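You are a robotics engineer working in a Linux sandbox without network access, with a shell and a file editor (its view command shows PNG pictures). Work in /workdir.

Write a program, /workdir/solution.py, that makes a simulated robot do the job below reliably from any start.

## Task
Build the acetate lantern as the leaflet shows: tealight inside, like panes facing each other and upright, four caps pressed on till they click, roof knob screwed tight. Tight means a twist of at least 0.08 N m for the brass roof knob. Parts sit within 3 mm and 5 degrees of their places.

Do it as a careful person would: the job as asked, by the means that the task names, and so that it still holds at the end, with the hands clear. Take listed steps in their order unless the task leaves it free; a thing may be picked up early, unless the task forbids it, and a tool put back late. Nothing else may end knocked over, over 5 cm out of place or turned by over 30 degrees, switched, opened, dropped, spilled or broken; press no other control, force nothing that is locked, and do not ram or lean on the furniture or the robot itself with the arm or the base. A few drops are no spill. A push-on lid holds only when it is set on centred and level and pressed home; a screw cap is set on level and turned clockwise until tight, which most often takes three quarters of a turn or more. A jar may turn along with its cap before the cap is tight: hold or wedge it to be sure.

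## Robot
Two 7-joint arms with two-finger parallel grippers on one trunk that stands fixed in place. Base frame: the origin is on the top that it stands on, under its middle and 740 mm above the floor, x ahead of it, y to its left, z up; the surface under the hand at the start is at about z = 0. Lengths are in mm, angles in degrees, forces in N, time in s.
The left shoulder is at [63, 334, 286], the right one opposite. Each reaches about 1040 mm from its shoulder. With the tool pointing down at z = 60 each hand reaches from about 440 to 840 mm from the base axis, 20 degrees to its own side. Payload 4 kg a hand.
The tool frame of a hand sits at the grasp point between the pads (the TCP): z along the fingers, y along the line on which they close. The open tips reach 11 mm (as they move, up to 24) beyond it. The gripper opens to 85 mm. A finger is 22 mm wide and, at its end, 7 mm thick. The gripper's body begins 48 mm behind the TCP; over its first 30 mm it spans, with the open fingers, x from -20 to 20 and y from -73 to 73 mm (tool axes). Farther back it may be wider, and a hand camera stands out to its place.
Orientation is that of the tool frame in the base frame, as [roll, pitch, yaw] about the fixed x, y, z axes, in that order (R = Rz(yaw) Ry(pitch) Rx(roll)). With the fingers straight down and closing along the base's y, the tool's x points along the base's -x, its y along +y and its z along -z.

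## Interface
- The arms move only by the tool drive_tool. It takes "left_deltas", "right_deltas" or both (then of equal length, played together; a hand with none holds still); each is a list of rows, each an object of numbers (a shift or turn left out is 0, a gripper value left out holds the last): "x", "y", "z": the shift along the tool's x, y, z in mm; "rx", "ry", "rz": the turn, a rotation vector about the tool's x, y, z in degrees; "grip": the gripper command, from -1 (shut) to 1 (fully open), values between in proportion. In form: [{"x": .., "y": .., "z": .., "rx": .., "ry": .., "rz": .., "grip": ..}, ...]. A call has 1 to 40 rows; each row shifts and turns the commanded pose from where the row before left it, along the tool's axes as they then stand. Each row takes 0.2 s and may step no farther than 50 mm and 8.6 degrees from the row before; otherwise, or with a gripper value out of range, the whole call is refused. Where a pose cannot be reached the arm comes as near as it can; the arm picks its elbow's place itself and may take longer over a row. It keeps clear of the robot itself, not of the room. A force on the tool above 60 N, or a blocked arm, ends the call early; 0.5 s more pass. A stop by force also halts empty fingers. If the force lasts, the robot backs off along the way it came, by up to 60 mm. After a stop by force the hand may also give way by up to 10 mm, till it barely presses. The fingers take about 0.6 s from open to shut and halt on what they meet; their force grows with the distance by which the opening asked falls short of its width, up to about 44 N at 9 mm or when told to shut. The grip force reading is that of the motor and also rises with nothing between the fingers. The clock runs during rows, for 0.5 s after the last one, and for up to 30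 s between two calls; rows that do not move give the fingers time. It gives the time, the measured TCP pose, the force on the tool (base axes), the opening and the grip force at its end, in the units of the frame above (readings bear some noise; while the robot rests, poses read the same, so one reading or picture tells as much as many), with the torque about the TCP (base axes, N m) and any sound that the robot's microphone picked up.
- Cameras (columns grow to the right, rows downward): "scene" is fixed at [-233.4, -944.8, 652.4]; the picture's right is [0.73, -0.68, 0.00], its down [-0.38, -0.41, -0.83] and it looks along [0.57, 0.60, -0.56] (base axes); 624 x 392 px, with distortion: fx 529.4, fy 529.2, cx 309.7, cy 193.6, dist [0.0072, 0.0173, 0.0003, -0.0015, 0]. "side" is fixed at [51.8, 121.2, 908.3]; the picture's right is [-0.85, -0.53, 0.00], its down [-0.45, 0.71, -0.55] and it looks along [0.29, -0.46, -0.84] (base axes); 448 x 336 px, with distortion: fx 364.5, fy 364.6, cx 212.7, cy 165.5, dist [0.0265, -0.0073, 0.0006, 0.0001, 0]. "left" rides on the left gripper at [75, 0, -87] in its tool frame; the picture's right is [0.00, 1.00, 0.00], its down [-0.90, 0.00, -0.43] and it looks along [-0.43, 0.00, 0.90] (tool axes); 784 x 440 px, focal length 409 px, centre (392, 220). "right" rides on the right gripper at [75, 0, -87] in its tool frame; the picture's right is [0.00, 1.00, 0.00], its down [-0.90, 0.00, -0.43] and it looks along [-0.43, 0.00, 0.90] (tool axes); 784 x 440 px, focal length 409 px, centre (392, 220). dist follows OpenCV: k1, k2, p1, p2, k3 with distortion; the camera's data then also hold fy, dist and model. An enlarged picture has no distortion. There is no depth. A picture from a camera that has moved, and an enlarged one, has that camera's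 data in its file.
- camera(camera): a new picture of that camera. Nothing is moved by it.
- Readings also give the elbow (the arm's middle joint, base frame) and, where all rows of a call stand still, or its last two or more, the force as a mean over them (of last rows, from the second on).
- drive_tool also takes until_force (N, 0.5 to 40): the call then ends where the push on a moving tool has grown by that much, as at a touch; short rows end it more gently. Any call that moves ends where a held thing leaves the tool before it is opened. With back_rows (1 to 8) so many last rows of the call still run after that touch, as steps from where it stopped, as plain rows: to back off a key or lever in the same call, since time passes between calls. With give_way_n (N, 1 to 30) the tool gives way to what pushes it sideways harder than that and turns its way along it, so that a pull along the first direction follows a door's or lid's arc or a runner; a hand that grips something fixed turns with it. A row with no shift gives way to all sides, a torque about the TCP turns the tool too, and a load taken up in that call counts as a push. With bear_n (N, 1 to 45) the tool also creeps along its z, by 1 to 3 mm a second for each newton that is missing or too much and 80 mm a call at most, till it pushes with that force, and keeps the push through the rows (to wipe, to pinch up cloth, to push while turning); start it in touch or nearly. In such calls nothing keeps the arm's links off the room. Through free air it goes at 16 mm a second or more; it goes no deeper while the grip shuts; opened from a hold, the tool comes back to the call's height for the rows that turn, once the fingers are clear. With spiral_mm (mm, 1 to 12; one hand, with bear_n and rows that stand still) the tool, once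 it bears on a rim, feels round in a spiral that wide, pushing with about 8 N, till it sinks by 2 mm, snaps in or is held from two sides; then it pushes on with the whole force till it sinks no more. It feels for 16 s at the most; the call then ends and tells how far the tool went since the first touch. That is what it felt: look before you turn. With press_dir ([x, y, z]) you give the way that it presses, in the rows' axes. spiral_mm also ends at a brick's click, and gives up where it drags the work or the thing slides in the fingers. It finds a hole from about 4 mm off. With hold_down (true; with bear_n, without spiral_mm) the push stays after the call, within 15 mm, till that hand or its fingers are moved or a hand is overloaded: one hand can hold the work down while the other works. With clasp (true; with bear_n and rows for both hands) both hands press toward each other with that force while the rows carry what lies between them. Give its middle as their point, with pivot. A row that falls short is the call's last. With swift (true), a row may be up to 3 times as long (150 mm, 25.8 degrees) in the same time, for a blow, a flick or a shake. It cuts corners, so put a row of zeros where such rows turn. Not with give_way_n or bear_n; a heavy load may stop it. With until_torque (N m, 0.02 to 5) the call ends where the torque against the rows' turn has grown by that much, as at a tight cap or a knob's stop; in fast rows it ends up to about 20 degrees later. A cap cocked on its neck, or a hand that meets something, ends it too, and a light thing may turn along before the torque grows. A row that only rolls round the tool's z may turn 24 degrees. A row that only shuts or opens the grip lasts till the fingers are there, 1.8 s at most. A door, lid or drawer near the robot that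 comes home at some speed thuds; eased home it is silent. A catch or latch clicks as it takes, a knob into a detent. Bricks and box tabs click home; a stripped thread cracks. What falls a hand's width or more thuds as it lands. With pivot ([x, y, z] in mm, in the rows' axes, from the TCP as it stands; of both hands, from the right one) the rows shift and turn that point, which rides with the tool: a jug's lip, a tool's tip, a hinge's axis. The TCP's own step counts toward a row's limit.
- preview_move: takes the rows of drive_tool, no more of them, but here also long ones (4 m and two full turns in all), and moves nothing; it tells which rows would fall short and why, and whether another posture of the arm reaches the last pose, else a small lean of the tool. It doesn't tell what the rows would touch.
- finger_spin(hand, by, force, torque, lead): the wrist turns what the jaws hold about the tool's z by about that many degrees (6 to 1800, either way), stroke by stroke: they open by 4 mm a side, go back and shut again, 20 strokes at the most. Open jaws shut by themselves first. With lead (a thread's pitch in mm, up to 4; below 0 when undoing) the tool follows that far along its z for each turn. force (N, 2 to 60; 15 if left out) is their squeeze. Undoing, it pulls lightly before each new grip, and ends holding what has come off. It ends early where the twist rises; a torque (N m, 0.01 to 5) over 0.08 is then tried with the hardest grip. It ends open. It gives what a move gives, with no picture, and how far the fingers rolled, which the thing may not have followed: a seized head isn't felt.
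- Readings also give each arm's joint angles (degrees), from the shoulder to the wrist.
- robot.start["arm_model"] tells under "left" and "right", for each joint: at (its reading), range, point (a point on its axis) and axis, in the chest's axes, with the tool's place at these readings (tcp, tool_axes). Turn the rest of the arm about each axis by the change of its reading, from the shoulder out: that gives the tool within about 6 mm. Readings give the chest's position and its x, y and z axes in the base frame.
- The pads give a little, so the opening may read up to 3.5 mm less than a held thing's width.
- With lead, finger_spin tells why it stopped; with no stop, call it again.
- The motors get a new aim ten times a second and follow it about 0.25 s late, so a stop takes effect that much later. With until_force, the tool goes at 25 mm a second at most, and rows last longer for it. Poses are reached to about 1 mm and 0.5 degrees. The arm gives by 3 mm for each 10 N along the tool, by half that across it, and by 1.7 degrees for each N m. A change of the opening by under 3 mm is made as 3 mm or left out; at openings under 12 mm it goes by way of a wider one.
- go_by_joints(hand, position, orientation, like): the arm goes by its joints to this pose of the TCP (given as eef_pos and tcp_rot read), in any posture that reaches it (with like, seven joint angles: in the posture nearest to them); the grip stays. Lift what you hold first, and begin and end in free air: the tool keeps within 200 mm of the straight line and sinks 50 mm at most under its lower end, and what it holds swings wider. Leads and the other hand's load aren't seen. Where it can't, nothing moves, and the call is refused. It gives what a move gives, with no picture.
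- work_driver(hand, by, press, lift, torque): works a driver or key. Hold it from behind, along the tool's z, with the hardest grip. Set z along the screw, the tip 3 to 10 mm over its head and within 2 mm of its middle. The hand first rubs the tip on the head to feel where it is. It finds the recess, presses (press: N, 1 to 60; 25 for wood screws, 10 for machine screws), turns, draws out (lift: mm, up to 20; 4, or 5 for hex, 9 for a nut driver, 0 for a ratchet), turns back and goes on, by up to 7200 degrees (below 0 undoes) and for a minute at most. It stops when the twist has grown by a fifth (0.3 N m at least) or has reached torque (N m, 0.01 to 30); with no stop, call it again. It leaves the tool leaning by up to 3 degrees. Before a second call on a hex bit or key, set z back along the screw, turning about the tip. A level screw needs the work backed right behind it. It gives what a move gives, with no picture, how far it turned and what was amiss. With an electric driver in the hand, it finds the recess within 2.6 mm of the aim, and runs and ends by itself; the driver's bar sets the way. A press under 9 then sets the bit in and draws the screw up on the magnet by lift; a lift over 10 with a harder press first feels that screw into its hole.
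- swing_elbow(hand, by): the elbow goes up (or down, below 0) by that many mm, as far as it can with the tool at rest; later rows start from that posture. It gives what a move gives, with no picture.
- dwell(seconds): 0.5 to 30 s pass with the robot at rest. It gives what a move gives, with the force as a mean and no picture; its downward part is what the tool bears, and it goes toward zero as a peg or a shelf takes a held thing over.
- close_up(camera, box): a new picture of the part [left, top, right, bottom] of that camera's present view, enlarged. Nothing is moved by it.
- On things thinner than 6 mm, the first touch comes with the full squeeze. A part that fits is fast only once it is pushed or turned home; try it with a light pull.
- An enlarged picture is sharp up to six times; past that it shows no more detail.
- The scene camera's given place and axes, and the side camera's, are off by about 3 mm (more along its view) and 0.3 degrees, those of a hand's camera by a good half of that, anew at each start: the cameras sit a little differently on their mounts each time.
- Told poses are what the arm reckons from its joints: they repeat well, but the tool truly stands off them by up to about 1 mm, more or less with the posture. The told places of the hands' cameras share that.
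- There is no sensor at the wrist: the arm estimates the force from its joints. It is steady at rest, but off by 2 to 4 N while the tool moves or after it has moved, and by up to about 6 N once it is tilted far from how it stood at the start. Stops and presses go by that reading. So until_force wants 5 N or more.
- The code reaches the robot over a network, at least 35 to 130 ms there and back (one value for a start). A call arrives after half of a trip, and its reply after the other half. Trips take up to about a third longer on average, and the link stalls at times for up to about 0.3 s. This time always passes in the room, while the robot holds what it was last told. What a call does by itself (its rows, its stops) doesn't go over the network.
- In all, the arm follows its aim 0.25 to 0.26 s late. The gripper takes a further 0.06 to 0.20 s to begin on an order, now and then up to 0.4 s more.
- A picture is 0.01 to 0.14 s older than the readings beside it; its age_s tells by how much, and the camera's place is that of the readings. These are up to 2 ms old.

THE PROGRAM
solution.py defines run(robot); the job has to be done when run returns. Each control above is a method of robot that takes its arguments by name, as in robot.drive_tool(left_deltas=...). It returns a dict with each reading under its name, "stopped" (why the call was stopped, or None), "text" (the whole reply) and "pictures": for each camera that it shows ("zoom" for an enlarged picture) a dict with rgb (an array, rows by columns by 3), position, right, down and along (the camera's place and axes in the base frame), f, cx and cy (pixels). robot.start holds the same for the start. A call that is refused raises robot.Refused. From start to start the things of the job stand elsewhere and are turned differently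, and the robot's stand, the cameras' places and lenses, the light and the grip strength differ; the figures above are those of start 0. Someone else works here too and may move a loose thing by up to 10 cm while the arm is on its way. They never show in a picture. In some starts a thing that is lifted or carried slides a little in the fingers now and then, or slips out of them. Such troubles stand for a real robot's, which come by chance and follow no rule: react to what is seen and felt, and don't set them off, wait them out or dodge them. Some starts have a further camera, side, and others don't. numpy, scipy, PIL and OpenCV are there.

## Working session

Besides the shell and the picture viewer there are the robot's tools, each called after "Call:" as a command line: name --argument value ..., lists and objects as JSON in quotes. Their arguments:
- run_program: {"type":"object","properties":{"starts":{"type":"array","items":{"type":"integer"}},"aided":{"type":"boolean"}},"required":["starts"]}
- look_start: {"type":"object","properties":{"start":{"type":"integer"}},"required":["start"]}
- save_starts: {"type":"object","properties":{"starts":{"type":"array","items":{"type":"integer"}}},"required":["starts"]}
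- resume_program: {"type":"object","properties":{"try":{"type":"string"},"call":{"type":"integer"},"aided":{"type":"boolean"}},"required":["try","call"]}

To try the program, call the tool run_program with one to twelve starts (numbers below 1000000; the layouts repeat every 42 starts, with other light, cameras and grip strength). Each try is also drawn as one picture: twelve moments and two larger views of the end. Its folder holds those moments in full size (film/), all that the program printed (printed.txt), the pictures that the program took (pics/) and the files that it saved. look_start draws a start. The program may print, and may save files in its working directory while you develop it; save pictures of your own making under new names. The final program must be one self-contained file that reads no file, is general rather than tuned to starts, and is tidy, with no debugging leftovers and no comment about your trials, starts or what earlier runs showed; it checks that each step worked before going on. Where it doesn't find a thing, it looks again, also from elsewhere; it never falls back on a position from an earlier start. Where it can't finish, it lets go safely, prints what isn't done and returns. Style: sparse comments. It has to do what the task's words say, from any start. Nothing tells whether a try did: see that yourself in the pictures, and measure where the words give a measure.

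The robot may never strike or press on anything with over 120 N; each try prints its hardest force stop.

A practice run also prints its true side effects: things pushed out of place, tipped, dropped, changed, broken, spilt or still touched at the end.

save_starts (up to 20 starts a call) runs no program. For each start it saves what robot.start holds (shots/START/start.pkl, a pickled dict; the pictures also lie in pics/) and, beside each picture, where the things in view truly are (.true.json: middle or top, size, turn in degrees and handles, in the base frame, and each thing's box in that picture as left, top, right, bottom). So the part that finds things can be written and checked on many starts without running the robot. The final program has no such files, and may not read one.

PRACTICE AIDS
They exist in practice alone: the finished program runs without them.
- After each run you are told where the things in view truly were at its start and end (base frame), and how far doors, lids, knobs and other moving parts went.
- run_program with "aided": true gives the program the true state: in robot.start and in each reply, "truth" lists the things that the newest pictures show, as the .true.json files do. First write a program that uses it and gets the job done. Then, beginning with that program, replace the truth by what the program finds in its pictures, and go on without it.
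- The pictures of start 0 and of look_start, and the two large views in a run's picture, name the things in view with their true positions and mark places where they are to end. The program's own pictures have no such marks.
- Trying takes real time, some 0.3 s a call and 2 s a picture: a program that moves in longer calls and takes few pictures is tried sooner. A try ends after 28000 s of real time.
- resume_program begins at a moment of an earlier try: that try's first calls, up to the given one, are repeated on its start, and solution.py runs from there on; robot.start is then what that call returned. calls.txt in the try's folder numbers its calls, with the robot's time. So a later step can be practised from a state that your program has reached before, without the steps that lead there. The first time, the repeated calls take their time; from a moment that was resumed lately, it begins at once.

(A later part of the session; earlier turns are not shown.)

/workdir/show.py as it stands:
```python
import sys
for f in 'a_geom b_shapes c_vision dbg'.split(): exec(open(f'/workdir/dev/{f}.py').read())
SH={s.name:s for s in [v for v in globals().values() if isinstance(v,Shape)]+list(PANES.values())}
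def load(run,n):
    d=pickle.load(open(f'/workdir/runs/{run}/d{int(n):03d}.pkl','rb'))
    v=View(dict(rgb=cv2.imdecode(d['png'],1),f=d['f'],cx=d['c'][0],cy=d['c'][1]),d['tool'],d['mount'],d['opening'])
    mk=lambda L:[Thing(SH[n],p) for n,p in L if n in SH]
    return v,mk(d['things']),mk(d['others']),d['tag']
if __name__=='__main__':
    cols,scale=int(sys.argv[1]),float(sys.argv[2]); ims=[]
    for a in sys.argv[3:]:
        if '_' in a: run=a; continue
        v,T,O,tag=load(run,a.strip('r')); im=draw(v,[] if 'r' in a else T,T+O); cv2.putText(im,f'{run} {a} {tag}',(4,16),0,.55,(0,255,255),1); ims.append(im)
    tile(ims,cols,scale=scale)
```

View /tmp/m.png

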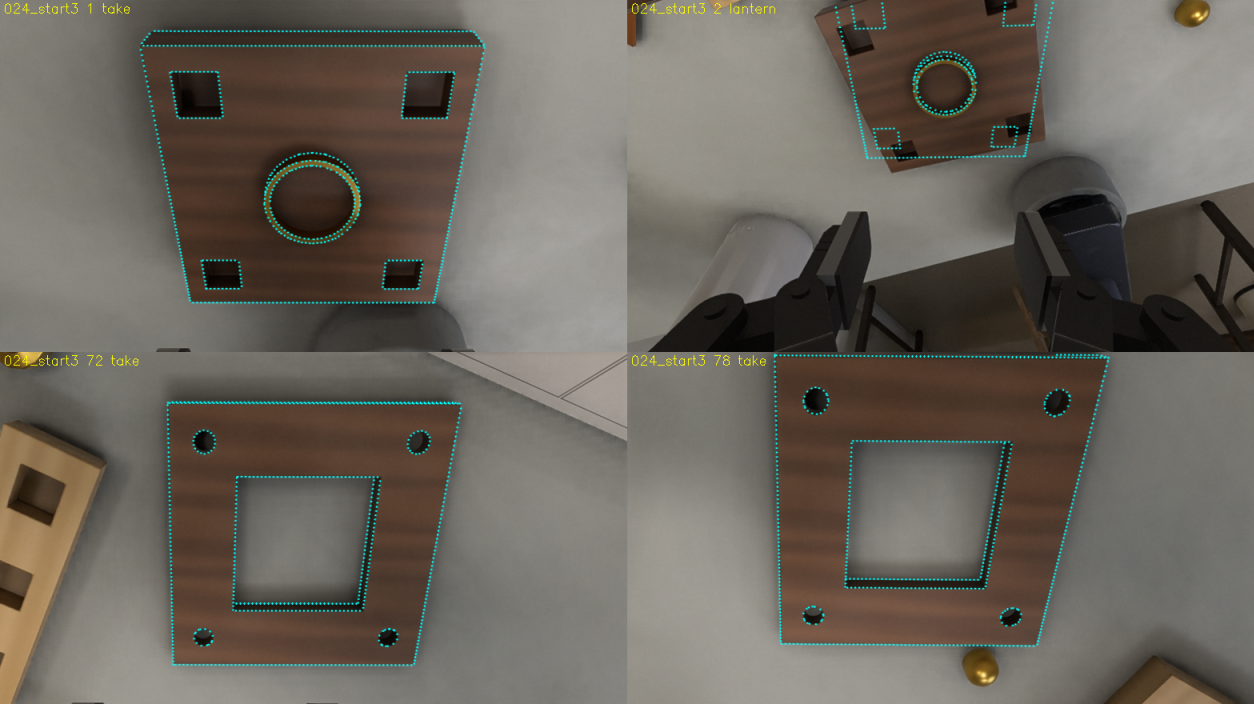

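Call:
run_program --starts '[0,4,9,15,16,17,23,24,30,33]'

```text
start 0: the program crashed; ended at 625 s after 372 calls; force stops 0; side effects: lan cap3 is still touched; picture: runs/028_start0/film.png
truly, at the start (base frame, mm): lantern base middle [311.0, -371.0, 17.0], turned -95.0 degrees; lantern post middle [177.0, -250.0, 72.0], turned -91.0 degrees; lantern post middle [223.0, -250.0, 72.0], turned -91.0 degrees; lantern post middle [269.0, -251.0, 72.0], turned -91.0 degrees; lantern post middle [315.0, -251.0, 72.0], turned -91.0 degrees; battery tealight middle [308.0, 1.0, 18.0], turned 151.0 degrees; green lantern pane middle [280.0, -515.0, 55.0], turned -89.0 degrees; green lantern pane middle [184.0, -517.0, 55.0], turned -89.0 degrees; red lantern pane middle [232.0, -516.0, 55.0], turned -89.0 degrees; red lantern pane middle [328.0, -515.0, 55.0], turned -89.0 degrees; lantern top frame middle [467.0, -413.0, 5.0], turned -88.0 degrees; copper lantern roof middle [480.0, -3.0, 31.0], turned -105.0 degrees; gold post cap middle [317.0, -653.0, 9.0], turned -7.0 degrees; gold post cap middle [432.0, -629.0, 9.0], turned -112.0 degrees; gold post cap middle [404.0, -541.0, 9.0], turned 169.0 degrees; gold post cap middle [184.0, -334.0, 9.0], turned -127.0 degrees
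truly, at the end (base frame, mm): lantern base middle [311.0, -371.0, 17.0], turned -95.0 degrees; lantern post middle [363.0, -327.0, 80.0], turned -5.0 degrees; lantern post middle [267.0, -318.0, 80.0], turned -96.0 degrees; lantern post middle [258.0, -414.0, 80.0], turned -95.0 degrees; lantern post middle [354.0, -423.0, 80.0], turned -95.0 degrees; battery tealight middle [311.0, -371.0, 44.0], turned 76.0 degrees; green lantern pane middle [359.0, -376.0, 76.0], turned -95.0 degrees; green lantern pane middle [262.0, -367.0, 76.0], turned -96.0 degrees; red lantern pane middle [315.0, -323.0, 76.0], turned -5.0 degrees; red lantern pane middle [306.0, -418.0, 76.0], turned -6.0 degrees; lantern top frame middle [310.0, -371.0, 133.0], turned -5.0 degrees; copper lantern roof middle [480.0, -3.0, 31.0], turned -105.0 degrees; gold post cap middle [363.0, -327.0, 147.0], turned 68.0 degrees; gold post cap middle [354.0, -423.0, 147.0], turned -85.0 degrees; gold post cap middle [258.0, -414.0, 147.0], turned -170.0 degrees; gold post cap middle [224.0, -190.0, 188.0], turned 140.0 degrees
Trying again: the left arm did not get there: out of reach.
Traceback (most recent call last):
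  File "solution.py", line 1582, in run
    Job(robot).build()
    ~~~~~~~~~~~~~~~~^^
  File "solution.py", line 1578, in build
    self.park(arm)
    ~~~~~~~~~^^^^^
  File "solution.py", line 1174, in park
    self.swing(arm, arm.lookout(60 * arm.outward), 85)
    ~~~~~~~~~~^^^^^^^^^^^^^^^^^^^^^^^^^^^^^^^^^^^^^^^^
  File "solution.py", line 1171, in swing
    arm.follow(poses, None if arm.load else opening)
    ~~~~~~~~~~^^^^^^^^^^^^^^^^^^^^^^^^^^^^^^^^^^^^^^
  File "solution.py", line 820, in follow
    raise Trouble(f"the {self.name} arm did not get there: {stopped or 'out of reach'}")
<run_path>.Trouble: the left arm did not get there: out of reach

start 4: the program crashed; ended at 588 s after 336 calls; force stops 0; side effects: none; picture: runs/028_start4/film.png
truly, at the start (base frame, mm): lantern base middle [248.0, 4.0, 17.0], turned 164.0 degrees; lantern post middle [241.0, 130.0, 72.0], turned -90.0 degrees; lantern post middle [287.0, 130.0, 72.0], turned -90.0 degrees; lantern post middle [333.0, 130.0, 72.0], turned -90.0 degrees; lantern post middle [379.0, 130.0, 72.0], turned -90.0 degrees; battery tealight middle [429.0, 195.0, 18.0], turned -107.0 degrees; green lantern pane middle [362.0, -214.0, 55.0], turned -89.0 degrees; green lantern pane middle [266.0, -216.0, 55.0], turned -89.0 degrees; red lantern pane middle [314.0, -215.0, 55.0], turned -89.0 degrees; red lantern pane middle [410.0, -213.0, 55.0], turned -89.0 degrees; lantern top frame middle [439.0, 7.0, 5.0], turned -110.0 degrees; copper lantern roof middle [393.0, 304.0, 31.0], turned 133.0 degrees; gold post cap middle [359.0, -115.0, 9.0], turned 178.0 degrees; gold post cap middle [222.0, -358.0, 9.0], turned -129.0 degrees; gold post cap middle [512.0, -332.0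, 9.0], turned 58.0 degrees; gold post cap middle [123.0, -36.0, 9.0], turned -39.0 degrees
truly, at the end (base frame, mm): lantern base middle [248.0, 4.0, 17.0], turned 164.0 degrees; lantern post middle [215.0, 64.0, 80.0], turned -106.0 degrees; lantern post middle [308.0, 36.0, 80.0], turned -16.0 degrees; lantern post middle [189.0, -29.0, 80.0], turned 164.0 degrees; lantern post middle [281.0, -56.0, 80.0], turned 164.0 degrees; battery tealight middle [248.0, 3.0, 44.0], turned -173.0 degrees; green lantern pane middle [202.0, 17.0, 77.0], turned -106.0 degrees; green lantern pane middle [295.0, -10.0, 77.0], turned -106.0 degrees; red lantern pane middle [234.0, -43.0, 77.0], turned -16.0 degrees; red lantern pane middle [261.0, 51.0, 77.0], turned 163.0 degrees; lantern top frame middle [248.0, 5.0, 139.0], turned -106.0 degrees; copper lantern roof middle [393.0, 304.0, 31.0], turned 132.0 degrees; gold post cap middle [359.0, -115.0, 9.0], turned 178.0 degrees; gold post cap middle [189.0, -28.0, 157.0], turned -56.0 degrees; gold post cap middle [337.0, 286.0, 8.0], turned 148.0 degrees; gold post cap middle [123.0, -36.0, 9.0], turned -39.0 degrees
Trying again: the right arm did not get there: out of reach.
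Traceback (most recent call last):
  File "solution.py", line 1582, in run
    Job(robot).build()
    ~~~~~~~~~~~~~~~~^^
  File "solution.py", line 1578, in build
    self.park(arm)
    ~~~~~~~~~^^^^^
  File "solution.py", line 1174, in park
    self.swing(arm, arm.lookout(60 * arm.outward), 85)
    ~~~~~~~~~~^^^^^^^^^^^^^^^^^^^^^^^^^^^^^^^^^^^^^^^^
  File "solution.py", line 1171, in swing
    arm.follow(poses, None if arm.load else opening)
    ~~~~~~~~~~^^^^^^^^^^^^^^^^^^^^^^^^^^^^^^^^^^^^^^
  File "solution.py", line 820, in follow
    raise Trouble(f"the {self.name} arm did not get there: {stopped or 'out of reach'}")
<run_path>.Trouble: the right arm did not get there: out of reach

start 9: the program ran to its end; ended at 529 s after 314 calls; force stops 0; side effects: none; picture: runs/028_start9/film.png
truly, at the start (base frame, mm): lantern base middle [296.0, -5.0, 17.0], turned -92.0 degrees; lantern post middle [229.0, 198.0, 72.0], turned -119.0 degrees; lantern post middle [270.0, 176.0, 72.0], turned -119.0 degrees; lantern post middle [310.0, 154.0, 72.0], turned -119.0 degrees; lantern post middle [350.0, 132.0, 72.0], turned -119.0 degrees; battery tealight middle [156.0, -7.0, 18.0], turned 170.0 degrees; green lantern pane middle [305.0, -149.0, 55.0], turned -92.0 degrees; green lantern pane middle [209.0, -145.0, 55.0], turned -92.0 degrees; red lantern pane middle [257.0, -147.0, 55.0], turned -92.0 degrees; red lantern pane middle [353.0, -151.0, 55.0], turned -92.0 degrees; lantern top frame middle [453.0, -3.0, 5.0], turned -96.0 degrees; copper lantern roof middle [437.0, 320.0, 31.0], turned 40.0 degrees; gold post cap middle [55.0, -204.0, 9.0], turned -11.0 degrees; gold post cap middle [154.0, -182.0, 9.0], turned -101.0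 degrees; gold post cap middle [404.0, -173.0, 9.0], turned 121.0 degrees; gold post cap middle [497.0, -237.0, 9.0], turned 86.0 degrees
truly, at the end (base frame, mm): lantern base middle [296.0, -5.0, 17.0], turned -92.0 degrees; lantern post middle [250.0, 45.0, 80.0], turned 178.0 degrees; lantern post middle [346.0, 42.0, 80.0], turned -92.0 degrees; lantern post middle [342.0, -54.0, 80.0], turned 178.0 degrees; lantern post middle [246.0, -51.0, 80.0], turned 175.0 degrees; battery tealight middle [296.0, -4.0, 44.0], turned 138.0 degrees; green lantern pane middle [279.0, 6.0, 51.0], turned -42.0 degrees; green lantern pane middle [344.0, -6.0, 76.0], turned -92.0 degrees; red lantern pane middle [257.0, -147.0, 55.0], turned -92.0 degrees; red lantern pane middle [352.0, -150.0, 55.0], turned -92.0 degrees; lantern top frame middle [453.0, -3.0, 5.0], turned -96.0 degrees; copper lantern roof middle [437.0, 320.0, 31.0], turned 40.0 degrees; gold post cap middle [55.0, -204.0, 9.0], turned -11.0 degrees; gold post cap middle [154.0, -182.0, 9.0], turned -101.0 degrees; gold post cap middle [404.0, -173.0, 9.0], turned 121.0 degrees; gold post cap middle [497.0, -237.0, 9.0], turned 86.0 degrees
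Trying again: the green pane does not go in.
Trying again: the green pane slipped out of the left hand.
Trying again: no green pane is to be seen.

start 15: the program ran to its end; ended at 1076 s after 621 calls; force stops 0; side effects: lan cap1 is still touched; picture: runs/028_start15/film.png
truly, at the start (base frame, mm): lantern base middle [321.0, -7.0, 17.0], turned -88.0 degrees; lantern post middle [154.0, 137.0, 72.0], turned -101.0 degrees; lantern post middle [199.0, 128.0, 72.0], turned -101.0 degrees; lantern post middle [245.0, 119.0, 72.0], turned -101.0 degrees; lantern post middle [290.0, 111.0, 72.0], turned -101.0 degrees; battery tealight middle [132.0, -30.0, 18.0], turned 155.0 degrees; green lantern pane middle [412.0, -162.0, 55.0], turned -78.0 degrees; green lantern pane middle [318.0, -182.0, 55.0], turned -78.0 degrees; red lantern pane middle [365.0, -172.0, 55.0], turned -78.0 degrees; red lantern pane middle [459.0, -152.0, 55.0], turned -78.0 degrees; lantern top frame middle [470.0, -15.0, 5.0], turned -90.0 degrees; copper lantern roof middle [481.0, 327.0, 31.0], turned -86.0 degrees; gold post cap middle [178.0, -98.0, 9.0], turned 39.0 degrees; gold post cap middle [165.0, -321.0, 9.0], turned 115.0 degrees; gold post cap middle [244.0, -355.0, 9.0], turned -11.0 degrees; gold post cap middle [189.0, -195.0, 9.0], turned 86.0 degrees
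truly, at the end (base frame, mm): lantern base middle [320.0, -6.0, 17.0], turned -88.0 degrees; lantern post middle [270.0, 40.0, 80.0], turned -88.0 degrees; lantern post middle [275.0, -56.0, 80.0], turned 2.0 degrees; lantern post middle [455.0, 76.0, 9.0], turned -73.0 degrees; lantern post middle [370.0, -52.0, 80.0], turned -88.0 degrees; battery tealight middle [320.0, -7.0, 44.0], turned 161.0 degrees; green lantern pane middle [337.0, 62.0, 27.0], turned 92.0 degrees; green lantern pane middle [322.0, -54.0, 76.0], turned 3.0 degrees; red lantern pane middle [273.0, -9.0, 76.0], turned -87.0 degrees; red lantern pane middle [366.0, -3.0, 78.0], turned 94.0 degrees; lantern top frame middle [320.0, -5.0, 139.0], turned 3.0 degrees; copper lantern roof middle [481.0, 327.0, 31.0], turned -86.0 degrees; gold post cap middle [178.0, -98.0, 9.0], turned 39.0 degrees; gold post cap middle [229.0, 620.0, 394.0], turned 136.0 degrees; gold post cap middle [244.0, -355.0, 9.0], turned -11.0 degrees; gold post cap middle [189.0, -195.0, 9.0], turned 86.0 degrees
Trying again: the red pane is not where it was.
Trying again: the red pane does not go in.
Trying again: the top frame does not go in.
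solution.py:1363: UserWarning: Gimbal lock detected. Setting third angle to zero since it is not possible to uniquely determine all angles.
  self.find_part(part, arm.look(around(part.corners, 14 + 10 * part.fallen)))
Trying again: the cap is not where it was.
Trying again: the lantern is not where it was.
Trying again: the lantern is not where it was.
Trying again: the lantern is not where it was.
Trying again: the lantern is not where it was.

start 16: the program ran to its end; ended at 279 s after 129 calls; force stops 0; side effects: none; picture: runs/028_start16/film.png
truly, at the start (base frame, mm): lantern base middle [296.0, -8.0, 17.0], turned -81.0 degrees; lantern post middle [262.0, 154.0, 72.0], turned -101.0 degrees; lantern post middle [307.0, 146.0, 72.0], turned -101.0 degrees; lantern post middle [352.0, 137.0, 72.0], turned -101.0 degrees; lantern post middle [398.0, 129.0, 72.0], turned -101.0 degrees; battery tealight middle [130.0, -25.0, 18.0], turned 163.0 degrees; green lantern pane middle [384.0, -162.0, 55.0], turned -82.0 degrees; green lantern pane middle [289.0, -176.0, 55.0], turned -82.0 degrees; red lantern pane middle [337.0, -169.0, 55.0], turned -82.0 degrees; red lantern pane middle [432.0, -156.0, 55.0], turned -82.0 degrees; lantern top frame middle [460.0, 5.0, 5.0], turned -87.0 degrees; copper lantern roof middle [144.0, 104.0, 31.0], turned -23.0 degrees; gold post cap middle [177.0, -261.0, 9.0], turned -16.0 degrees; gold post cap middle [374.0, -275.0, 9.0], turned -115.0 degrees; gold post cap middle [185.0, -124.0, 9.0], turned 139.0 degrees; gold post cap middle [80.0, -145.0, 9.0], turned 75.0 degrees
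truly, at the end (base frame, mm): lantern base middle [296.0, -8.0, 17.0], turned -81.0 degrees; lantern post middle [228.0, 108.0, 21.0], turned 7.0 degrees; lantern post middle [307.0, 146.0, 72.0], turned -101.0 degrees; lantern post middle [352.0, 137.0, 72.0], turned -101.0 degrees; lantern post middle [398.0, 129.0, 72.0], turned -101.0 degrees; battery tealight middle [296.0, -8.0, 44.0], turned 173.0 degrees; green lantern pane middle [384.0, -162.0, 55.0], turned -82.0 degrees; green lantern pane middle [289.0, -176.0, 55.0], turned -82.0 degrees; red lantern pane middle [337.0, -169.0, 55.0], turned -82.0 degrees; red lantern pane middle [432.0, -156.0, 55.0], turned -82.0 degrees; lantern top frame middle [460.0, 5.0, 5.0], turned -87.0 degrees; copper lantern roof middle [144.0, 104.0, 31.0], turned -23.0 degrees; gold post cap middle [177.0, -261.0, 9.0], turned -16.0 degrees; gold post cap middle [374.0, -275.0, 9.0], turned -115.0 degrees; gold post cap middle [185.0, -124.0, 9.0], turned 139.0 degrees; gold post cap middle [80.0, -145.0, 9.0], turned 75.0 degrees
Trying again: the post slipped out of the right hand.
solution.py:662: UserWarning: Gimbal lock detected. Setting third angle to zero since it is not possible to uniquely determine all angles.
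  return self.pick(wanted, candidates, spurned)
solution.py:1212: UserWarning: Gimbal lock detected. Setting third angle to zero since it is not possible to uniquely determine all angles.
  if self.take_stock(Chart(views), len(views) > 8):
Trying again: the post is out of reach.

start 17: the program crashed; ended at 131 s after 70 calls; force stops 0; side effects: lan post2 is still touched; picture: runs/028_start17/film.png
truly, at the start (base frame, mm): lantern base middle [239.0, -400.0, 17.0], turned -151.0 degrees; lantern post middle [217.0, -254.0, 72.0], turned -77.0 degrees; lantern post middle [262.0, -243.0, 72.0], turned -77.0 degrees; lantern post middle [306.0, -232.0, 72.0], turned -77.0 degrees; lantern post middle [351.0, -222.0, 72.0], turned -77.0 degrees; green lantern pane middle [333.0, -584.0, 55.0], turned -73.0 degrees; green lantern pane middle [241.0, -612.0, 55.0], turned -73.0 degrees; red lantern pane middle [287.0, -598.0, 55.0], turned -73.0 degrees; red lantern pane middle [379.0, -570.0, 55.0], turned -73.0 degrees; lantern top frame middle [420.0, -415.0, 5.0], turned -90.0 degrees; copper lantern roof middle [434.0, -187.0, 31.0], turned -1.0 degrees; gold post cap middle [220.0, -759.0, 9.0], turned 53.0 degrees; gold post cap middle [94.0, -520.0, 9.0], turned 29.0 degrees; gold post cap middle [180.0, -701.0, 9.0], turned -162.0 degrees; gold post cap middle [451.0, -744.0, 9.0], turned 56.0 degrees; brass roof knob middle [399.0, -85.0, 15.0], turned 109.0 degrees
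truly, at the end (base frame, mm): lantern base middle [239.0, -400.0, 17.0], turned -151.0 degrees; lantern post middle [217.0, -254.0, 72.0], turned -77.0 degrees; lantern post middle [262.0, -243.0, 72.0], turned -77.0 degrees; lantern post middle [238.0, -633.0, 389.0], turned -150.0 degrees; lantern post middle [351.0, -222.0, 72.0], turned -77.0 degrees; battery tealight middle [239.0, -400.0, 44.0], turned 27.0 degrees; green lantern pane middle [333.0, -584.0, 55.0], turned -73.0 degrees; green lantern pane middle [241.0, -612.0, 55.0], turned -73.0 degrees; red lantern pane middle [287.0, -598.0, 55.0], turned -73.0 degrees; red lantern pane middle [379.0, -570.0, 55.0], turned -73.0 degrees; lantern top frame middle [420.0, -415.0, 5.0], turned -90.0 degrees; copper lantern roof middle [434.0, -187.0, 31.0], turned -1.0 degrees; gold post cap middle [220.0, -759.0, 9.0], turned 53.0 degrees; gold post cap middle [94.0, -520.0, 9.0], turned 29.0 degrees; gold post cap middle [180.0, -701.0, 9.0], turned -162.0 degrees; gold post cap middle [451.0, -744.0, 9.0], turned 56.0 degrees
Trying again: the right arm did not get there: out of reach.
Traceback (most recent call last):
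  File "solution.py", line 1582, in run
    Job(robot).build()
    ~~~~~~~~~~~~~~~~^^
  File "solution.py", line 1578, in build
    self.park(arm)
    ~~~~~~~~~^^^^^
  File "solution.py", line 1174, in park
    self.swing(arm, arm.lookout(60 * arm.outward), 85)
    ~~~~~~~~~~^^^^^^^^^^^^^^^^^^^^^^^^^^^^^^^^^^^^^^^^
  File "solution.py", line 1171, in swing
    arm.follow(poses, None if arm.load else opening)
    ~~~~~~~~~~^^^^^^^^^^^^^^^^^^^^^^^^^^^^^^^^^^^^^^
  File "solution.py", line 820, in follow
    raise Trouble(f"the {self.name} arm did not get there: {stopped or 'out of reach'}")
<run_path>.Trouble: the right arm did not get there: out of reach

start 23: the program ran to its end; ended at 884 s after 491 calls; force stops 0; side effects: lan pane2 is still touched; picture: runs/028_start23/film.png
truly, at the start (base frame, mm): lantern base middle [262.0, 51.0, 17.0], turned -91.0 degrees; lantern post middle [204.0, 185.0, 72.0], turned -90.0 degrees; lantern post middle [250.0, 185.0, 72.0], turned -90.0 degrees; lantern post middle [296.0, 185.0, 72.0], turned -90.0 degrees; lantern post middle [342.0, 185.0, 72.0], turned -90.0 degrees; battery tealight middle [141.0, 62.0, 18.0], turned 16.0 degrees; green lantern pane middle [344.0, -156.0, 55.0], turned -103.0 degrees; green lantern pane middle [250.0, -135.0, 55.0], turned -103.0 degrees; red lantern pane middle [297.0, -146.0, 55.0], turned -103.0 degrees; red lantern pane middle [390.0, -167.0, 55.0], turned -103.0 degrees; lantern top frame middle [411.0, 52.0, 5.0], turned -91.0 degrees; copper lantern roof middle [294.0, 303.0, 31.0], turned 23.0 degrees; gold post cap middle [175.0, -89.0, 9.0], turned -175.0 degrees; gold post cap middle [121.0, -10.0, 9.0], turned -7.0 degrees; gold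 post cap middle [78.0, -9.0, 9.0], turned 153.0 degrees; gold post cap middle [331.0, -266.0, 9.0], turned -157.0 degrees
truly, at the end (base frame, mm): lantern base middle [263.0, 50.0, 17.0], turned -91.0 degrees; lantern post middle [328.0, 1.0, 85.0], turned 0.0 degrees; lantern post middle [328.0, 97.0, 85.0], turned -91.0 degrees; lantern post middle [212.0, 0.0, 81.0], turned -1.0 degrees; lantern post middle [212.0, 99.0, 81.0], turned -91.0 degrees; battery tealight middle [263.0, 51.0, 44.0], turned -14.0 degrees; green lantern pane middle [212.0, 50.0, 77.0], turned -90.0 degrees; green lantern pane middle [327.0, 49.0, 82.0], turned -90.0 degrees; red lantern pane middle [234.0, 633.0, 397.0], turned 59.0 degrees; red lantern pane middle [262.0, 98.0, 81.0], turned 179.0 degrees; lantern top frame middle [411.0, 52.0, 5.0], turned -91.0 degrees; copper lantern roof middle [294.0, 303.0, 31.0], turned 23.0 degrees; gold post cap middle [175.0, -89.0, 9.0], turned -175.0 degrees; gold post cap middle [121.0, -10.0, 9.0], turned -7.0 degrees; gold post cap middle [78.0, -9.0, 9.0], turned 153.0 degrees; gold post cap middle [331.0, -266.0, 9.0], turned -157.0 degrees
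Trying again: the red pane does not go in.
Trying again: the lantern is not where it was.
Trying again: the lantern is not where it was.
Trying again: the lantern is not where it was.
Trying again: the lantern is not where it was.
Trying again: the lantern is not where it was.
Trying again: the lantern is not where it was.
Trying again: the lantern is not where it was.

start 24: the program ran to its end; ended at 1315 s after 669 calls; force stops 0; side effects: none; picture: runs/028_start24/film.png
truly, at the start (base frame, mm): lantern base middle [293.0, -414.0, 17.0], turned -101.0 degrees; lantern post middle [149.0, -239.0, 72.0], turned -110.0 degrees; lantern post middle [192.0, -255.0, 72.0], turned -110.0 degrees; lantern post middle [235.0, -271.0, 72.0], turned -110.0 degrees; lantern post middle [278.0, -287.0, 72.0], turned -110.0 degrees; battery tealight middle [169.0, -70.0, 18.0], turned -132.0 degrees; green lantern pane middle [321.0, -565.0, 55.0], turned -87.0 degrees; green lantern pane middle [225.0, -570.0, 55.0], turned -87.0 degrees; red lantern pane middle [273.0, -568.0, 55.0], turned -87.0 degrees; red lantern pane middle [369.0, -563.0, 55.0], turned -87.0 degrees; lantern top frame middle [455.0, -406.0, 5.0], turned -92.0 degrees; copper lantern roof middle [368.0, -73.0, 31.0], turned 144.0 degrees; gold post cap middle [342.0, -752.0, 9.0], turned 3.0 degrees; gold post cap middle [209.0, -764.0, 9.0], turned 26.0 degrees; gold post cap middle [165.0, -563.0, 9.0], turned -13.0 degrees; gold post cap middle [333.0, -649.0, 9.0], turned -31.0 degrees
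truly, at the end (base frame, mm): lantern base middle [293.0, -415.0, 17.0], turned -102.0 degrees; lantern post middle [257.0, -357.0, 80.0], turned -12.0 degrees; lantern post middle [236.0, -451.0, 80.0], turned 168.0 degrees; lantern post middle [351.0, -378.0, 80.0], turned -102.0 degrees; lantern post middle [330.0, -472.0, 80.0], turned -102.0 degrees; battery tealight middle [294.0, -414.0, 44.0], turned -138.0 degrees; green lantern pane middle [340.0, -425.0, 76.0], turned -103.0 degrees; green lantern pane middle [246.0, -404.0, 76.0], turned -103.0 degrees; red lantern pane middle [304.0, -368.0, 76.0], turned -13.0 degrees; red lantern pane middle [283.0, -461.0, 76.0], turned -13.0 degrees; lantern top frame middle [293.0, -414.0, 133.0], turned -103.0 degrees; copper lantern roof middle [293.0, -415.0, 162.0], turned -13.0 degrees; gold post cap middle [351.0, -378.0, 147.0], turned 64.0 degrees; gold post cap middle [330.0, -472.0, 147.0], turned 88.0 degrees; gold post cap middle [257.0, -357.0, 147.0], turned 45.0 degrees; gold post cap middle [236.0, -451.0, 147.0], turned 27.0 degrees
Trying again: the tealight slipped out of the right hand.
solution.py:1363: UserWarning: Gimbal lock detected. Setting third angle to zero since it is not possible to uniquely determine all angles.
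  self.find_part(part, arm.look(around(part.corners, 14 + 10 * part.fallen)))
Trying again: the tealight is not where it was.
solution.py:662: UserWarning: Gimbal lock detected. Setting third angle to zero since it is not possible to uniquely determine all angles.
  return self.pick(wanted, candidates, spurned)
Trying again: the tealight is not where it was.
Trying again: the tealight is not where it was.
Trying again: the roof slipped out of the right hand.

start 30: the program ran to its end; ended at 1127 s after 675 calls; force stops 0; side effects: lan pane2 is still touched; picture: runs/028_start30/film.png
truly, at the start (base frame, mm): lantern base middle [253.0, -347.0, 17.0], turned 80.0 degrees; lantern post middle [309.0, -184.0, 72.0], turned -96.0 degrees; lantern post middle [354.0, -190.0, 72.0], turned -96.0 degrees; lantern post middle [400.0, -195.0, 72.0], turned -96.0 degrees; lantern post middle [446.0, -200.0, 72.0], turned -96.0 degrees; battery tealight middle [460.0, -119.0, 18.0], turned 21.0 degrees; green lantern pane middle [342.0, -530.0, 55.0], turned -90.0 degrees; green lantern pane middle [246.0, -530.0, 55.0], turned -90.0 degrees; red lantern pane middle [294.0, -530.0, 55.0], turned -90.0 degrees; red lantern pane middle [390.0, -530.0, 55.0], turned -90.0 degrees; lantern top frame middle [441.0, -330.0, 5.0], turned 113.0 degrees; copper lantern roof middle [312.0, -61.0, 31.0], turned 177.0 degrees; gold post cap middle [451.0, -512.0, 9.0], turned -71.0 degrees; gold post cap middle [343.0, -653.0, 9.0], turned 172.0 degrees; gold post cap middle [550.0, -672.0, 9.0], turned 141.0 degrees; gold post cap middle [182.0, -564.0, 9.0], turned 103.0 degrees
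truly, at the end (base frame, mm): lantern base middle [291.0, -374.0, 17.0], turned 101.0 degrees; lantern post middle [212.0, -339.0, 84.0], turned -168.0 degrees; lantern post middle [232.0, -436.0, 84.0], turned -79.0 degrees; lantern post middle [333.0, -317.0, 81.0], turned -169.0 degrees; lantern post middle [353.0, -411.0, 81.0], turned -79.0 degrees; battery tealight middle [291.0, -374.0, 44.0], turned -98.0 degrees; green lantern pane middle [343.0, -365.0, 77.0], turned -78.0 degrees; green lantern pane middle [223.0, -387.0, 80.0], turned -78.0 degrees; red lantern pane middle [232.0, -629.0, 377.0], turned -60.0 degrees; red lantern pane middle [283.0, -424.0, 102.0], turned 15.0 degrees; lantern top frame middle [441.0, -330.0, 5.0], turned 113.0 degrees; copper lantern roof middle [312.0, -61.0, 31.0], turned 177.0 degrees; gold post cap middle [451.0, -512.0, 9.0], turned -71.0 degrees; gold post cap middle [343.0, -653.0, 9.0], turned 172.0 degrees; gold post cap middle [550.0, -672.0, 9.0], turned 141.0 degrees; gold post cap middle [182.0, -564.0, 9.0], turned 103.0 degrees
Trying again: the base does not slide.
Trying again: the red pane does not go in.
Trying again: the red pane does not go in.
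Trying again: the red pane does not go in.
Trying again: the lantern is not where it was.
Trying again: the lantern is not where it was.
Trying again: the lantern is not where it was.
Trying again: the lantern is not where it was.

start 33: the program ran to its end; ended at 1044 s after 597 calls; force stops 0; side effects: none; picture: runs/028_start33/film.png
truly, at the start (base frame, mm): lantern base middle [229.0, -418.0, 17.0], turned -108.0 degrees; lantern post middle [205.0, -281.0, 72.0], turned -79.0 degrees; lantern post middle [251.0, -272.0, 72.0], turned -79.0 degrees; lantern post middle [296.0, -263.0, 72.0], turned -79.0 degrees; lantern post middle [341.0, -255.0, 72.0], turned -79.0 degrees; battery tealight middle [495.0, -201.0, 18.0], turned 54.0 degrees; green lantern pane middle [311.0, -623.0, 55.0], turned -93.0 degrees; green lantern pane middle [215.0, -618.0, 55.0], turned -93.0 degrees; red lantern pane middle [263.0, -621.0, 55.0], turned -93.0 degrees; red lantern pane middle [359.0, -626.0, 55.0], turned -93.0 degrees; lantern top frame middle [431.0, -408.0, 5.0], turned -86.0 degrees; copper lantern roof middle [227.0, -79.0, 31.0], turned -30.0 degrees; gold post cap middle [317.0, -709.0, 9.0], turned -48.0 degrees; gold post cap middle [510.0, -693.0, 9.0], turned -172.0 degrees; gold post cap middle [113.0, -530.0, 9.0], turned -22.0 degrees; gold post cap middle [476.0, -524.0, 9.0], turned 82.0 degrees
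truly, at the end (base frame, mm): lantern base middle [229.0, -418.0, 17.0], turned -108.0 degrees; lantern post middle [198.0, -358.0, 80.0], turned -18.0 degrees; lantern post middle [169.0, -449.0, 80.0], turned -108.0 degrees; lantern post middle [290.0, -387.0, 80.0], turned -108.0 degrees; lantern post middle [260.0, -478.0, 80.0], turned -108.0 degrees; battery tealight middle [229.0, -419.0, 44.0], turned -13.0 degrees; green lantern pane middle [275.0, -433.0, 76.0], turned 72.0 degrees; green lantern pane middle [184.0, -403.0, 76.0], turned -108.0 degrees; red lantern pane middle [244.0, -372.0, 76.0], turned -18.0 degrees; red lantern pane middle [214.0, -464.0, 76.0], turned -18.0 degrees; lantern top frame middle [229.0, -418.0, 133.0], turned -109.0 degrees; copper lantern roof middle [230.0, -418.0, 162.0], turned -108.0 degrees; gold post cap middle [290.0, -387.0, 147.0], turned 15.0 degrees; gold post cap middle [169.0, -449.0, 147.0], turned -54.0 degrees; gold post cap middle [198.0, -358.0, 147.0], turned 16.0 degrees; gold post cap middle [260.0, -478.0, 147.0], turned 131.0 degrees
Trying again: the green pane does not go in.
solution.py:1363: UserWarning: Gimbal lock detected. Setting third angle to zero since it is not possible to uniquely determine all angles.
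  self.find_part(part, arm.look(around(part.corners, 14 + 10 * part.fallen)))
Trying again: the cap is not where it was.
```

```bash
cd /workdir && for s in 0 4 17; do echo "--- $s"; grep -v "cand" runs/028_start$s/log.txt | tail -9 | cut -c1-210; done; echo; grep -h MISS runs/028_start*/log.txt | cut -c1-140 | sort | awk '{print}' | head -40
```

```text
--- 0
press 26 True [1.63 -0.02 -1.46 -0.20 -0.70 -0.09] [-0.70 -1.40 0.60]
  103 lantern base 0.62 [-0.04 0.15 -0.29 -0.00 -0.00 0.00]
  104 check cap 0.87 0.94 [-0.99 -0.27 0.03 -0.00 -0.00 0.00]
== cap left 46 15.20 [0.18 1.02 1.00] t 241.40
  105 take cap 0.89 0.93 [-0.98 -0.20 -0.60 0.00 -0.00 0.00] [1.17]
grip 16.30 err [-0.75 -0.43 -0.37 0.10 0.00 0.00] [-2.40 2.20 3.50] t 616.20
MISS left [59.69 80.83 -62.67 90.59 -77.43 76.61] [50.00 71.60 -41.60 25.10 1.70 117.30 -57.60]
TROUBLE the left arm did not get there: out of reach
MISS left [-716.31 414.53 -70.03 -32.30 -45.50 100.59] [49.60 71.40 -41.40 25.00 1.70 117.20 -57.40]
--- 4
enter False [1.27 -0.19 6.44 0.10 -0.07 0.04] [-1.10 -1.30 4.10]
seat True [1.15 -0.22 5.34 -0.10 -0.07 0.07] [-0.70 -0.70 0.40]
press 26 False [5.27 0.20 -3.79 -0.20 -0.87 0.08] [-0.70 -1.40 1.20]
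press 34 False [12.83 0.30 -5.14 -0.31 -2.37 0.10] [-0.20 -1.30 2.90]
press 40 False [21.83 0.92 -6.76 -0.31 -3.27 -0.00] [0.00 1.00 38.90]
HEARD heard: thud t 580.80
MISS right [8.23 -1.14 -0.51 -0.29 2.47 0.05] [55.40 26.80 -21.00 88.50 10.20 72.50 -3.50]
TROUBLE the right arm did not get there: out of reach
MISS right [-6.82 -0.47 13.10 0.91 -0.70 0.47] [-22.90 -17.30 25.80 106.70 11.30 68.00 -13.60]
--- 17
  7 take post 0.96 0.86 [-0.05 -0.39 -0.48 -0.00 0.00 1.99] [1.22]
grip 18.10 err [-0.05 0.41 -0.30 -0.28 0.20 0.05] [1.40 -2.60 -1.10] t 112.10
  8 lantern base 0.98 [-0.08 0.31 0.02 -0.00 -0.00 -0.05]
  9 load post 0.97 [0.03 0.35 -0.49 -0.03 0.03 0.03] [0.97] t 124.00
  10 near base 0.99 [0.32 0.13 -0.00 -0.00 0.00 0.02]
sight [3.17 1.84 33.68 -0.03 -0.37 0.02]
MISS right [-2.94 -1.29 -13.90 -0.15 0.77 -0.57] [-175.50 -51.50 -88.40 123.10 -39.00 84.50 48.80]
TROUBLE the right arm did not get there: out of reach
MISS right [3.94 -2.21 -7.14 -0.40 0.10 0.00] [-148.10 -30.50 -43.40 101.30 -36.00 85.00 43.80]

MISS left [-0.37 3.76 0.07 -0.14 0.00 0.09] [25.40 -31.60 42.60 104.90 36.20 82.80 -43.60]
MISS left [-0.95 -1.15 2.85 -0.40 0.20 0.00] [-13.40 -19.40 30.40 105.30 16.10 70.40 -18.30]
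MISS left [-0.99 1.48 3.37 0.18 -0.40 0.29] [75.50 26.30 0.00 99.50 -4.20 69.20 -13.20]
MISS left [-1.30 -1.86 3.25 -0.13 -0.20 -0.19] [-9.10 -20.10 32.70 105.20 18.10 71.30 -20.70]
MISS left [-1.32 2.29 1.80 0.10 -0.30 0.25] [49.70 15.30 18.60 114.90 -6.10 51.10 3.10]
MISS left [-1.98 -0.24 4.34 0.02 -0.20 -0.07] [77.60 51.00 17.10 53.20 -23.00 65.50 39.00]
MISS left [-2.17 0.40 3.04 -0.16 0.03 -0.23] [46.30 20.10 -18.30 92.70 7.10 68.00 113.90]
MISS left [-2.66 -1.40 0.51 0.42 -0.73 -0.18] [86.40 22.10 37.60 110.40 -17.10 54.10 -39.90]
MISS left [-3.32 -2.82 3.08 -0.31 0.20 -0.46] [-9.00 -20.80 32.50 105.70 18.40 71.10 -21.30]
MISS left [-716.31 414.53 -70.03 -32.30 -45.50 100.59] [49.60 71.40 -41.40 25.00 1.70 117.20 -57.40]
MISS left [0.90 -2.19 2.04 0.25 -0.10 -0.19] [36.60 31.50 30.80 94.20 -17.90 74.50 -0.40]
MISS left [1.16 1.55 -4.07 -0.18 0.97 0.12] [90.50 17.20 40.70 105.80 -12.30 60.90 -44.20]
MISS left [1.40 2.48 -1.05 0.20 0.10 -0.00] [-5.60 -20.50 33.30 104.40 19.90 72.60 -23.40]
MISS left [3.04 -0.35 2.58 -0.12 0.40 0.07] [64.10 51.00 -25.30 56.20 5.90 83.00 116.10]
MISS left [3.52 1.72 1.60 -0.05 0.20 -0.19] [92.10 53.60 46.70 55.90 -51.10 81.80 -92.90]
MISS left [59.69 80.83 -62.67 90.59 -77.43 76.61] [50.00 71.60 -41.60 25.10 1.70 117.30 -57.60]
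MISS right [-0.18 -2.74 3.27 -0.10 -0.40 0.00] [-58.20 -14.10 0.90 104.00 0.60 68.60 -0.90]
MISS right [-2.41 3.08 0.43 -0.14 0.30 0.09] [-28.90 -17.30 21.00 105.10 10.60 69.20 -11.70]
MISS right [-2.94 -1.29 -13.90 -0.15 0.77 -0.57] [-175.50 -51.50 -88.40 123.10 -39.00 84.50 48.80]
MISS right [-6.82 -0.47 13.10 0.91 -0.70 0.47] [-22.90 -17.30 25.80 106.70 11.30 68.00 -13.60]
MISS right [0.49 1.28 -2.85 0.16 -0.58 0.18] [-37.60 10.80 -30.30 110.00 11.20 75.70 16.60]
MISS right [0.70 -3.21 -0.04 -0.03 -0.20 -0.19] [-42.40 -15.00 11.60 103.90 5.50 69.20 -6.60]
MISS right [0.77 -2.43 2.90 -0.05 -0.20 -0.37] [-41.50 -14.90 12.40 104.20 5.80 68.80 -6.50]
MISS right [0.88 -0.17 -3.18 0.46 0.50 0.05] [24.60 31.00 -47.80 91.60 24.60 67.90 -75.50]
MISS right [2.05 -1.14 4.90 -0.15 -2.05 -0.37] [27.00 93.80 -97.50 71.90 29.50 84.50 81.60]
MISS right [3.66 0.78 -0.22 -0.21 0.41 -0.03] [-35.10 15.40 -28.70 116.10 13.80 64.80 12.70]
MISS right [3.77 -0.05 0.71 -0.30 0.27 0.01] [-60.30 8.50 -56.70 116.60 8.70 58.50 -2.70]
MISS right [3.94 -2.21 -7.14 -0.40 0.10 0.00] [-148.10 -30.50 -43.40 101.30 -36.00 85.00 43.80]
MISS right [4.82 0.62 -1.40 0.01 0.59 0.34] [-34.70 14.30 -27.70 115.20 12.80 66.30 14.40]
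MISS right [6.99 1.03 -1.68 -0.04 0.51 0.30] [-35.30 15.80 -28.90 116.40 14.00 64.30 12.50]
MISS right [8.23 -1.14 -0.51 -0.29 2.47 0.05] [55.40 26.80 -21.00 88.50 10.20 72.50 -3.50]
```

```bash
cd /workdir && for s in 9 23 33; do echo "--- $s"; grep -v "cand" runs/028_start$s/log.txt | awk '/^==/{buf=""} {buf=buf"\n"$0} /does not go in/{print buf; exit}' | head -34 | cut -c1-150 | grep -v "^sight\|^poise" ; done
```

```text
--- 9

== pane 1 left 0 4.70 [0.00 0.00 1.00] t 143.40
  31 take green pane 0.95 0.96 [-0.04 2.49 -0.01 2.35 0.01 -0.37] [1.24 1.14 1.12 1.05 1.05]
grip 1.90 err [0.48 0.10 -0.62 -0.10 0.10 -0.14] [-0.90 -1.30 1.10] t 257.30
  32 lantern base 0.93 [0.62 0.37 -0.31 0.00 -0.00 0.02]
  33 guide post 0.94 [-0.15 0.18 0.00 0.15 0.01 0.38]
  34 guide post 0.87 [0.10 -0.05 -0.00 -0.07 0.00 0.09]
  35 load green pane 0.88 [0.07 -0.65 0.08 -0.09 0.07 0.67] [0.88] t 266.10
  36 near post 0.90 [0.31 -0.34 0.00 -0.00 0.00 -0.04]
enter False [-0.04 0.61 97.69 0.00 -0.13 -0.16] [-0.40 -0.10 0.10]
seat True [0.72 0.21 21.70 -0.20 -0.23 -0.16] [-0.60 -1.60 1.20]
  37 load green pane 0.93 [0.02 -0.04 -16.65 -0.28 -0.02 -0.32] [0.83 0.69 0.74 0.70 0.88 0.89 0.93 0.93 0.89] t 275.00
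  38 near post 0.93 [0.14 -0.44 0.00 -0.00 0.00 -0.01]
enter False [-0.14 0.32 10.74 -0.28 -0.15 -0.37] [-1.20 -2.70 -1.60]
seat True [0.82 0.03 4.73 0.02 -0.06 -0.27] [0.00 -2.10 1.00]
  39 load green pane 0.97 [0.01 -0.06 0.27 -0.15 -0.02 -0.31] [0.97] t 279.50
  40 near post 0.91 [-0.00 0.45 0.00 -0.00 0.00 -0.03]
enter False [-0.16 0.32 10.40 -0.13 0.02 -0.54] [0.50 -1.60 -1.60]
seat True [0.56 0.33 5.20 0.07 0.02 0.06] [0.20 -1.50 0.60]
  41 load green pane 0.97 [-0.01 0.15 -0.07 0.03 0.01 -0.12] [0.97] t 283.80
  42 near post 0.93 [-0.05 -0.32 0.00 -0.00 0.00 -0.02]
enter False [-0.30 0.36 10.73 0.11 0.13 -0.04] [-0.70 -2.30 -0.70]
seat True [0.51 0.20 4.93 0.11 0.13 -0.04] [-0.50 -1.20 0.20]
  43 load green pane 0.99 [0.01 -0.09 0.09 -0.05 -0.01 -0.03] [0.99] t 287.90
  44 near post 0.93 [-0.02 0.07 0.00 -0.00 0.00 -0.06]
enter False [-0.19 0.30 10.82 0.05 0.23 -0.01] [-0.40 -0.90 -1.90]
seat True [0.41 -0.08 5.02 0.05 0.13 -0.01] [-0.60 -2.00 0.10]
  45 load green pane 0.96 [-0.01 -0.03 -0.01 -0.04 0.00 -0.11] [0.96] t 292.10
--- 23

== pane 2 left 0 4.90 [0.00 0.00 1.00] t 316.10
  57 take red pane 0.85 0.85 [-6.97 2.15 -0.18 2.22 0.00 -0.13] [1.11 1.08 1.07 1.02 0.99]
grip 2.10 err [0.90 -0.25 -0.52 0.10 -0.10 -0.18] [-2.10 1.30 0.20] t 376.40
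  58 lantern base 0.90 [-0.76 0.03 0.08 -0.00 -0.00 0.02]
  59 guide post 0.93 [-0.04 -0.01 0.00 0.04 0.04 -0.70]
  60 guide post 0.92 [-0.07 -0.30 0.00 -0.12 0.07 0.17]
  61 load red pane 0.93 [3.69 0.14 0.25 0.02 -0.17 0.14] [0.93] t 387.80
  62 near post 0.96 [-0.04 0.27 -0.00 0.00 0.00 -0.01]
MISS left [1.16 1.55 -4.07 -0.18 0.97 0.12] [90.50 17.20 40.70 105.80 -12.30 60.90 -44.20]
enter False [0.08 -0.63 99.27 -0.28 -0.27 -0.32] [-4.90 2.10 9.10]
seat True [-3.62 -0.27 51.75 -0.28 0.23 -0.42] [-6.40 2.20 3.00]
MISS left [-2.66 -1.40 0.51 0.42 -0.73 -0.18] [86.40 22.10 37.60 110.40 -17.10 54.10 -39.90]
  63 load red pane 0.71 [1.40 -0.07 0.65 -0.14 -0.05 -0.19] [0.71 0.65 0.58 0.51 0.39 0.42 0.43 0.42 0.43] t 397.20
  64 near post 0.23 [-0.86 -1.59 -0.00 0.00 -0.00 -0.07]
enter False [-3.65 2.42 57.99 0.28 0.59 -0.05] [-6.20 1.60 1.80]
seat True [-4.30 1.02 50.40 -0.02 0.18 -0.15] [-6.30 1.80 1.80]
  65 load red pane 0.71 [0.94 0.01 0.69 -0.09 -0.05 -0.22] [0.71 0.63 0.60 0.51 0.53 0.53 0.58 0.53 0.54] t 400.90
  66 near post 0.34 [-0.58 -0.54 0.00 0.00 -0.00 -0.46]
enter False [-1.58 2.66 57.48 -0.01 0.23 -0.01] [-3.90 2.40 1.50]
seat True [-0.82 0.95 48.91 -0.20 -0.17 -0.11] [-5.90 1.50 1.90]
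  67 load red pane 0.72 [0.80 -0.04 0.65 -0.05 -0.05 -0.06] [0.72 0.64 0.59 0.53 0.49 0.41 0.43 0.55 0.53] t 404.70
  68 near post 0.34 [0.13 -0.53 0.00 0.00 -0.00 -0.22]
enter False [-0.86 2.02 55.22 -0.16 0.28 0.05] [-3.00 2.40 1.20]
seat True [-0.11 0.97 47.95 -0.46 -0.12 0.15] [-4.00 1.00 2.10]
  69 load red pane 0.71 [0.93 0.04 0.61 -0.02 -0.04 -0.09] [0.71 0.64 0.56 0.52 0.43 0.43 0.57 0.56 0.55] t 408.50
  70 near post 0.35 [0.17 -0.19 -0.00 0.00 -0.00 -0.09]
enter False [0.85 1.80 54.15 -0.18 -0.06 0.15] [-3.60 1.10 1.40]
--- 33

== pane 3 right 15 11.10 [0.00 0.00 1.00] t 232.00
  31 take green pane 0.96 0.96 [0.00 3.55 -0.13 2.34 -0.00 0.27] [1.25 1.24 1.08 1.07 0.93]
grip 2.20 err [0.16 -0.08 -0.24 0.24 -0.00 0.16] [-0.50 2.50 1.90] t 244.60
  32 lantern base 0.95 [0.75 -0.67 -0.13 -0.00 -0.00 0.00]
  33 guide post 0.89 [-0.12 0.06 0.00 0.07 0.05 -0.19]
  34 guide post 0.97 [-0.24 0.01 0.00 0.04 0.06 0.56]
  35 load green pane 0.97 [0.64 -0.03 -0.01 0.16 0.01 -0.18] [0.97] t 253.40
  36 near post 0.99 [-0.06 0.24 -0.00 -0.00 -0.00 -0.05]
enter False [-0.25 0.14 95.91 -0.32 0.11 0.27] [0.90 2.20 1.10]
seat True [0.17 0.32 4.11 -0.32 0.01 0.27] [-0.50 0.00 1.80]
  37 load green pane 0.92 [0.00 0.01 0.02 0.00 -0.00 -0.02] [0.92] t 263.70
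  38 near post 0.94 [0.06 -0.29 0.00 0.00 0.00 -0.01]
enter False [-0.03 -0.18 9.83 -0.32 0.11 0.36] [0.20 1.10 0.30]
seat True [-0.10 0.81 4.34 0.16 0.31 -0.17] [-0.10 1.80 2.90]
  39 load green pane 0.93 [0.00 0.00 0.02 0.00 -0.00 -0.03] [0.93] t 267.70
  40 near post 0.96 [0.03 0.18 0.00 -0.00 0.00 -0.06]
enter False [-0.12 0.37 10.46 0.16 0.30 -0.14] [-1.00 0.40 0.10]
seat True [1.28 0.07 4.14 -0.03 -0.30 -0.09] [-0.30 0.20 1.00]
  41 load green pane 0.93 [0.01 0.02 0.06 0.00 -0.01 -0.03] [0.93] t 271.80
  42 near post 0.96 [-0.21 0.08 0.00 -0.00 0.00 -0.06]
enter False [0.76 -0.15 10.41 -0.03 -0.30 -0.06] [-1.20 1.20 -1.80]
seat True [0.68 0.62 4.31 0.07 -0.30 -0.09] [-0.80 1.00 1.60]
  43 load green pane 0.93 [0.01 0.01 0.08 0.00 -0.01 -0.03] [0.93] t 275.80
  44 near post 0.96 [0.19 -0.25 0.00 0.00 0.00 -0.06]
enter False [0.28 -0.25 10.09 -0.02 -0.31 -0.04] [-0.30 2.10 -0.80]
seat True [0.02 0.03 4.39 -0.22 -0.01 -0.08] [-0.20 1.70 2.90]
  45 load green pane 0.92 [0.00 0.02 0.02 -0.00 -0.00 -0.01] [0.92] t 280.00
```

```bash
cd /workdir && python3 show.py 3 0.62 028_start9 35 r37 39 028_start33 35 r37 37 028_start23 57 61 r63
```

```text
(no output)
```

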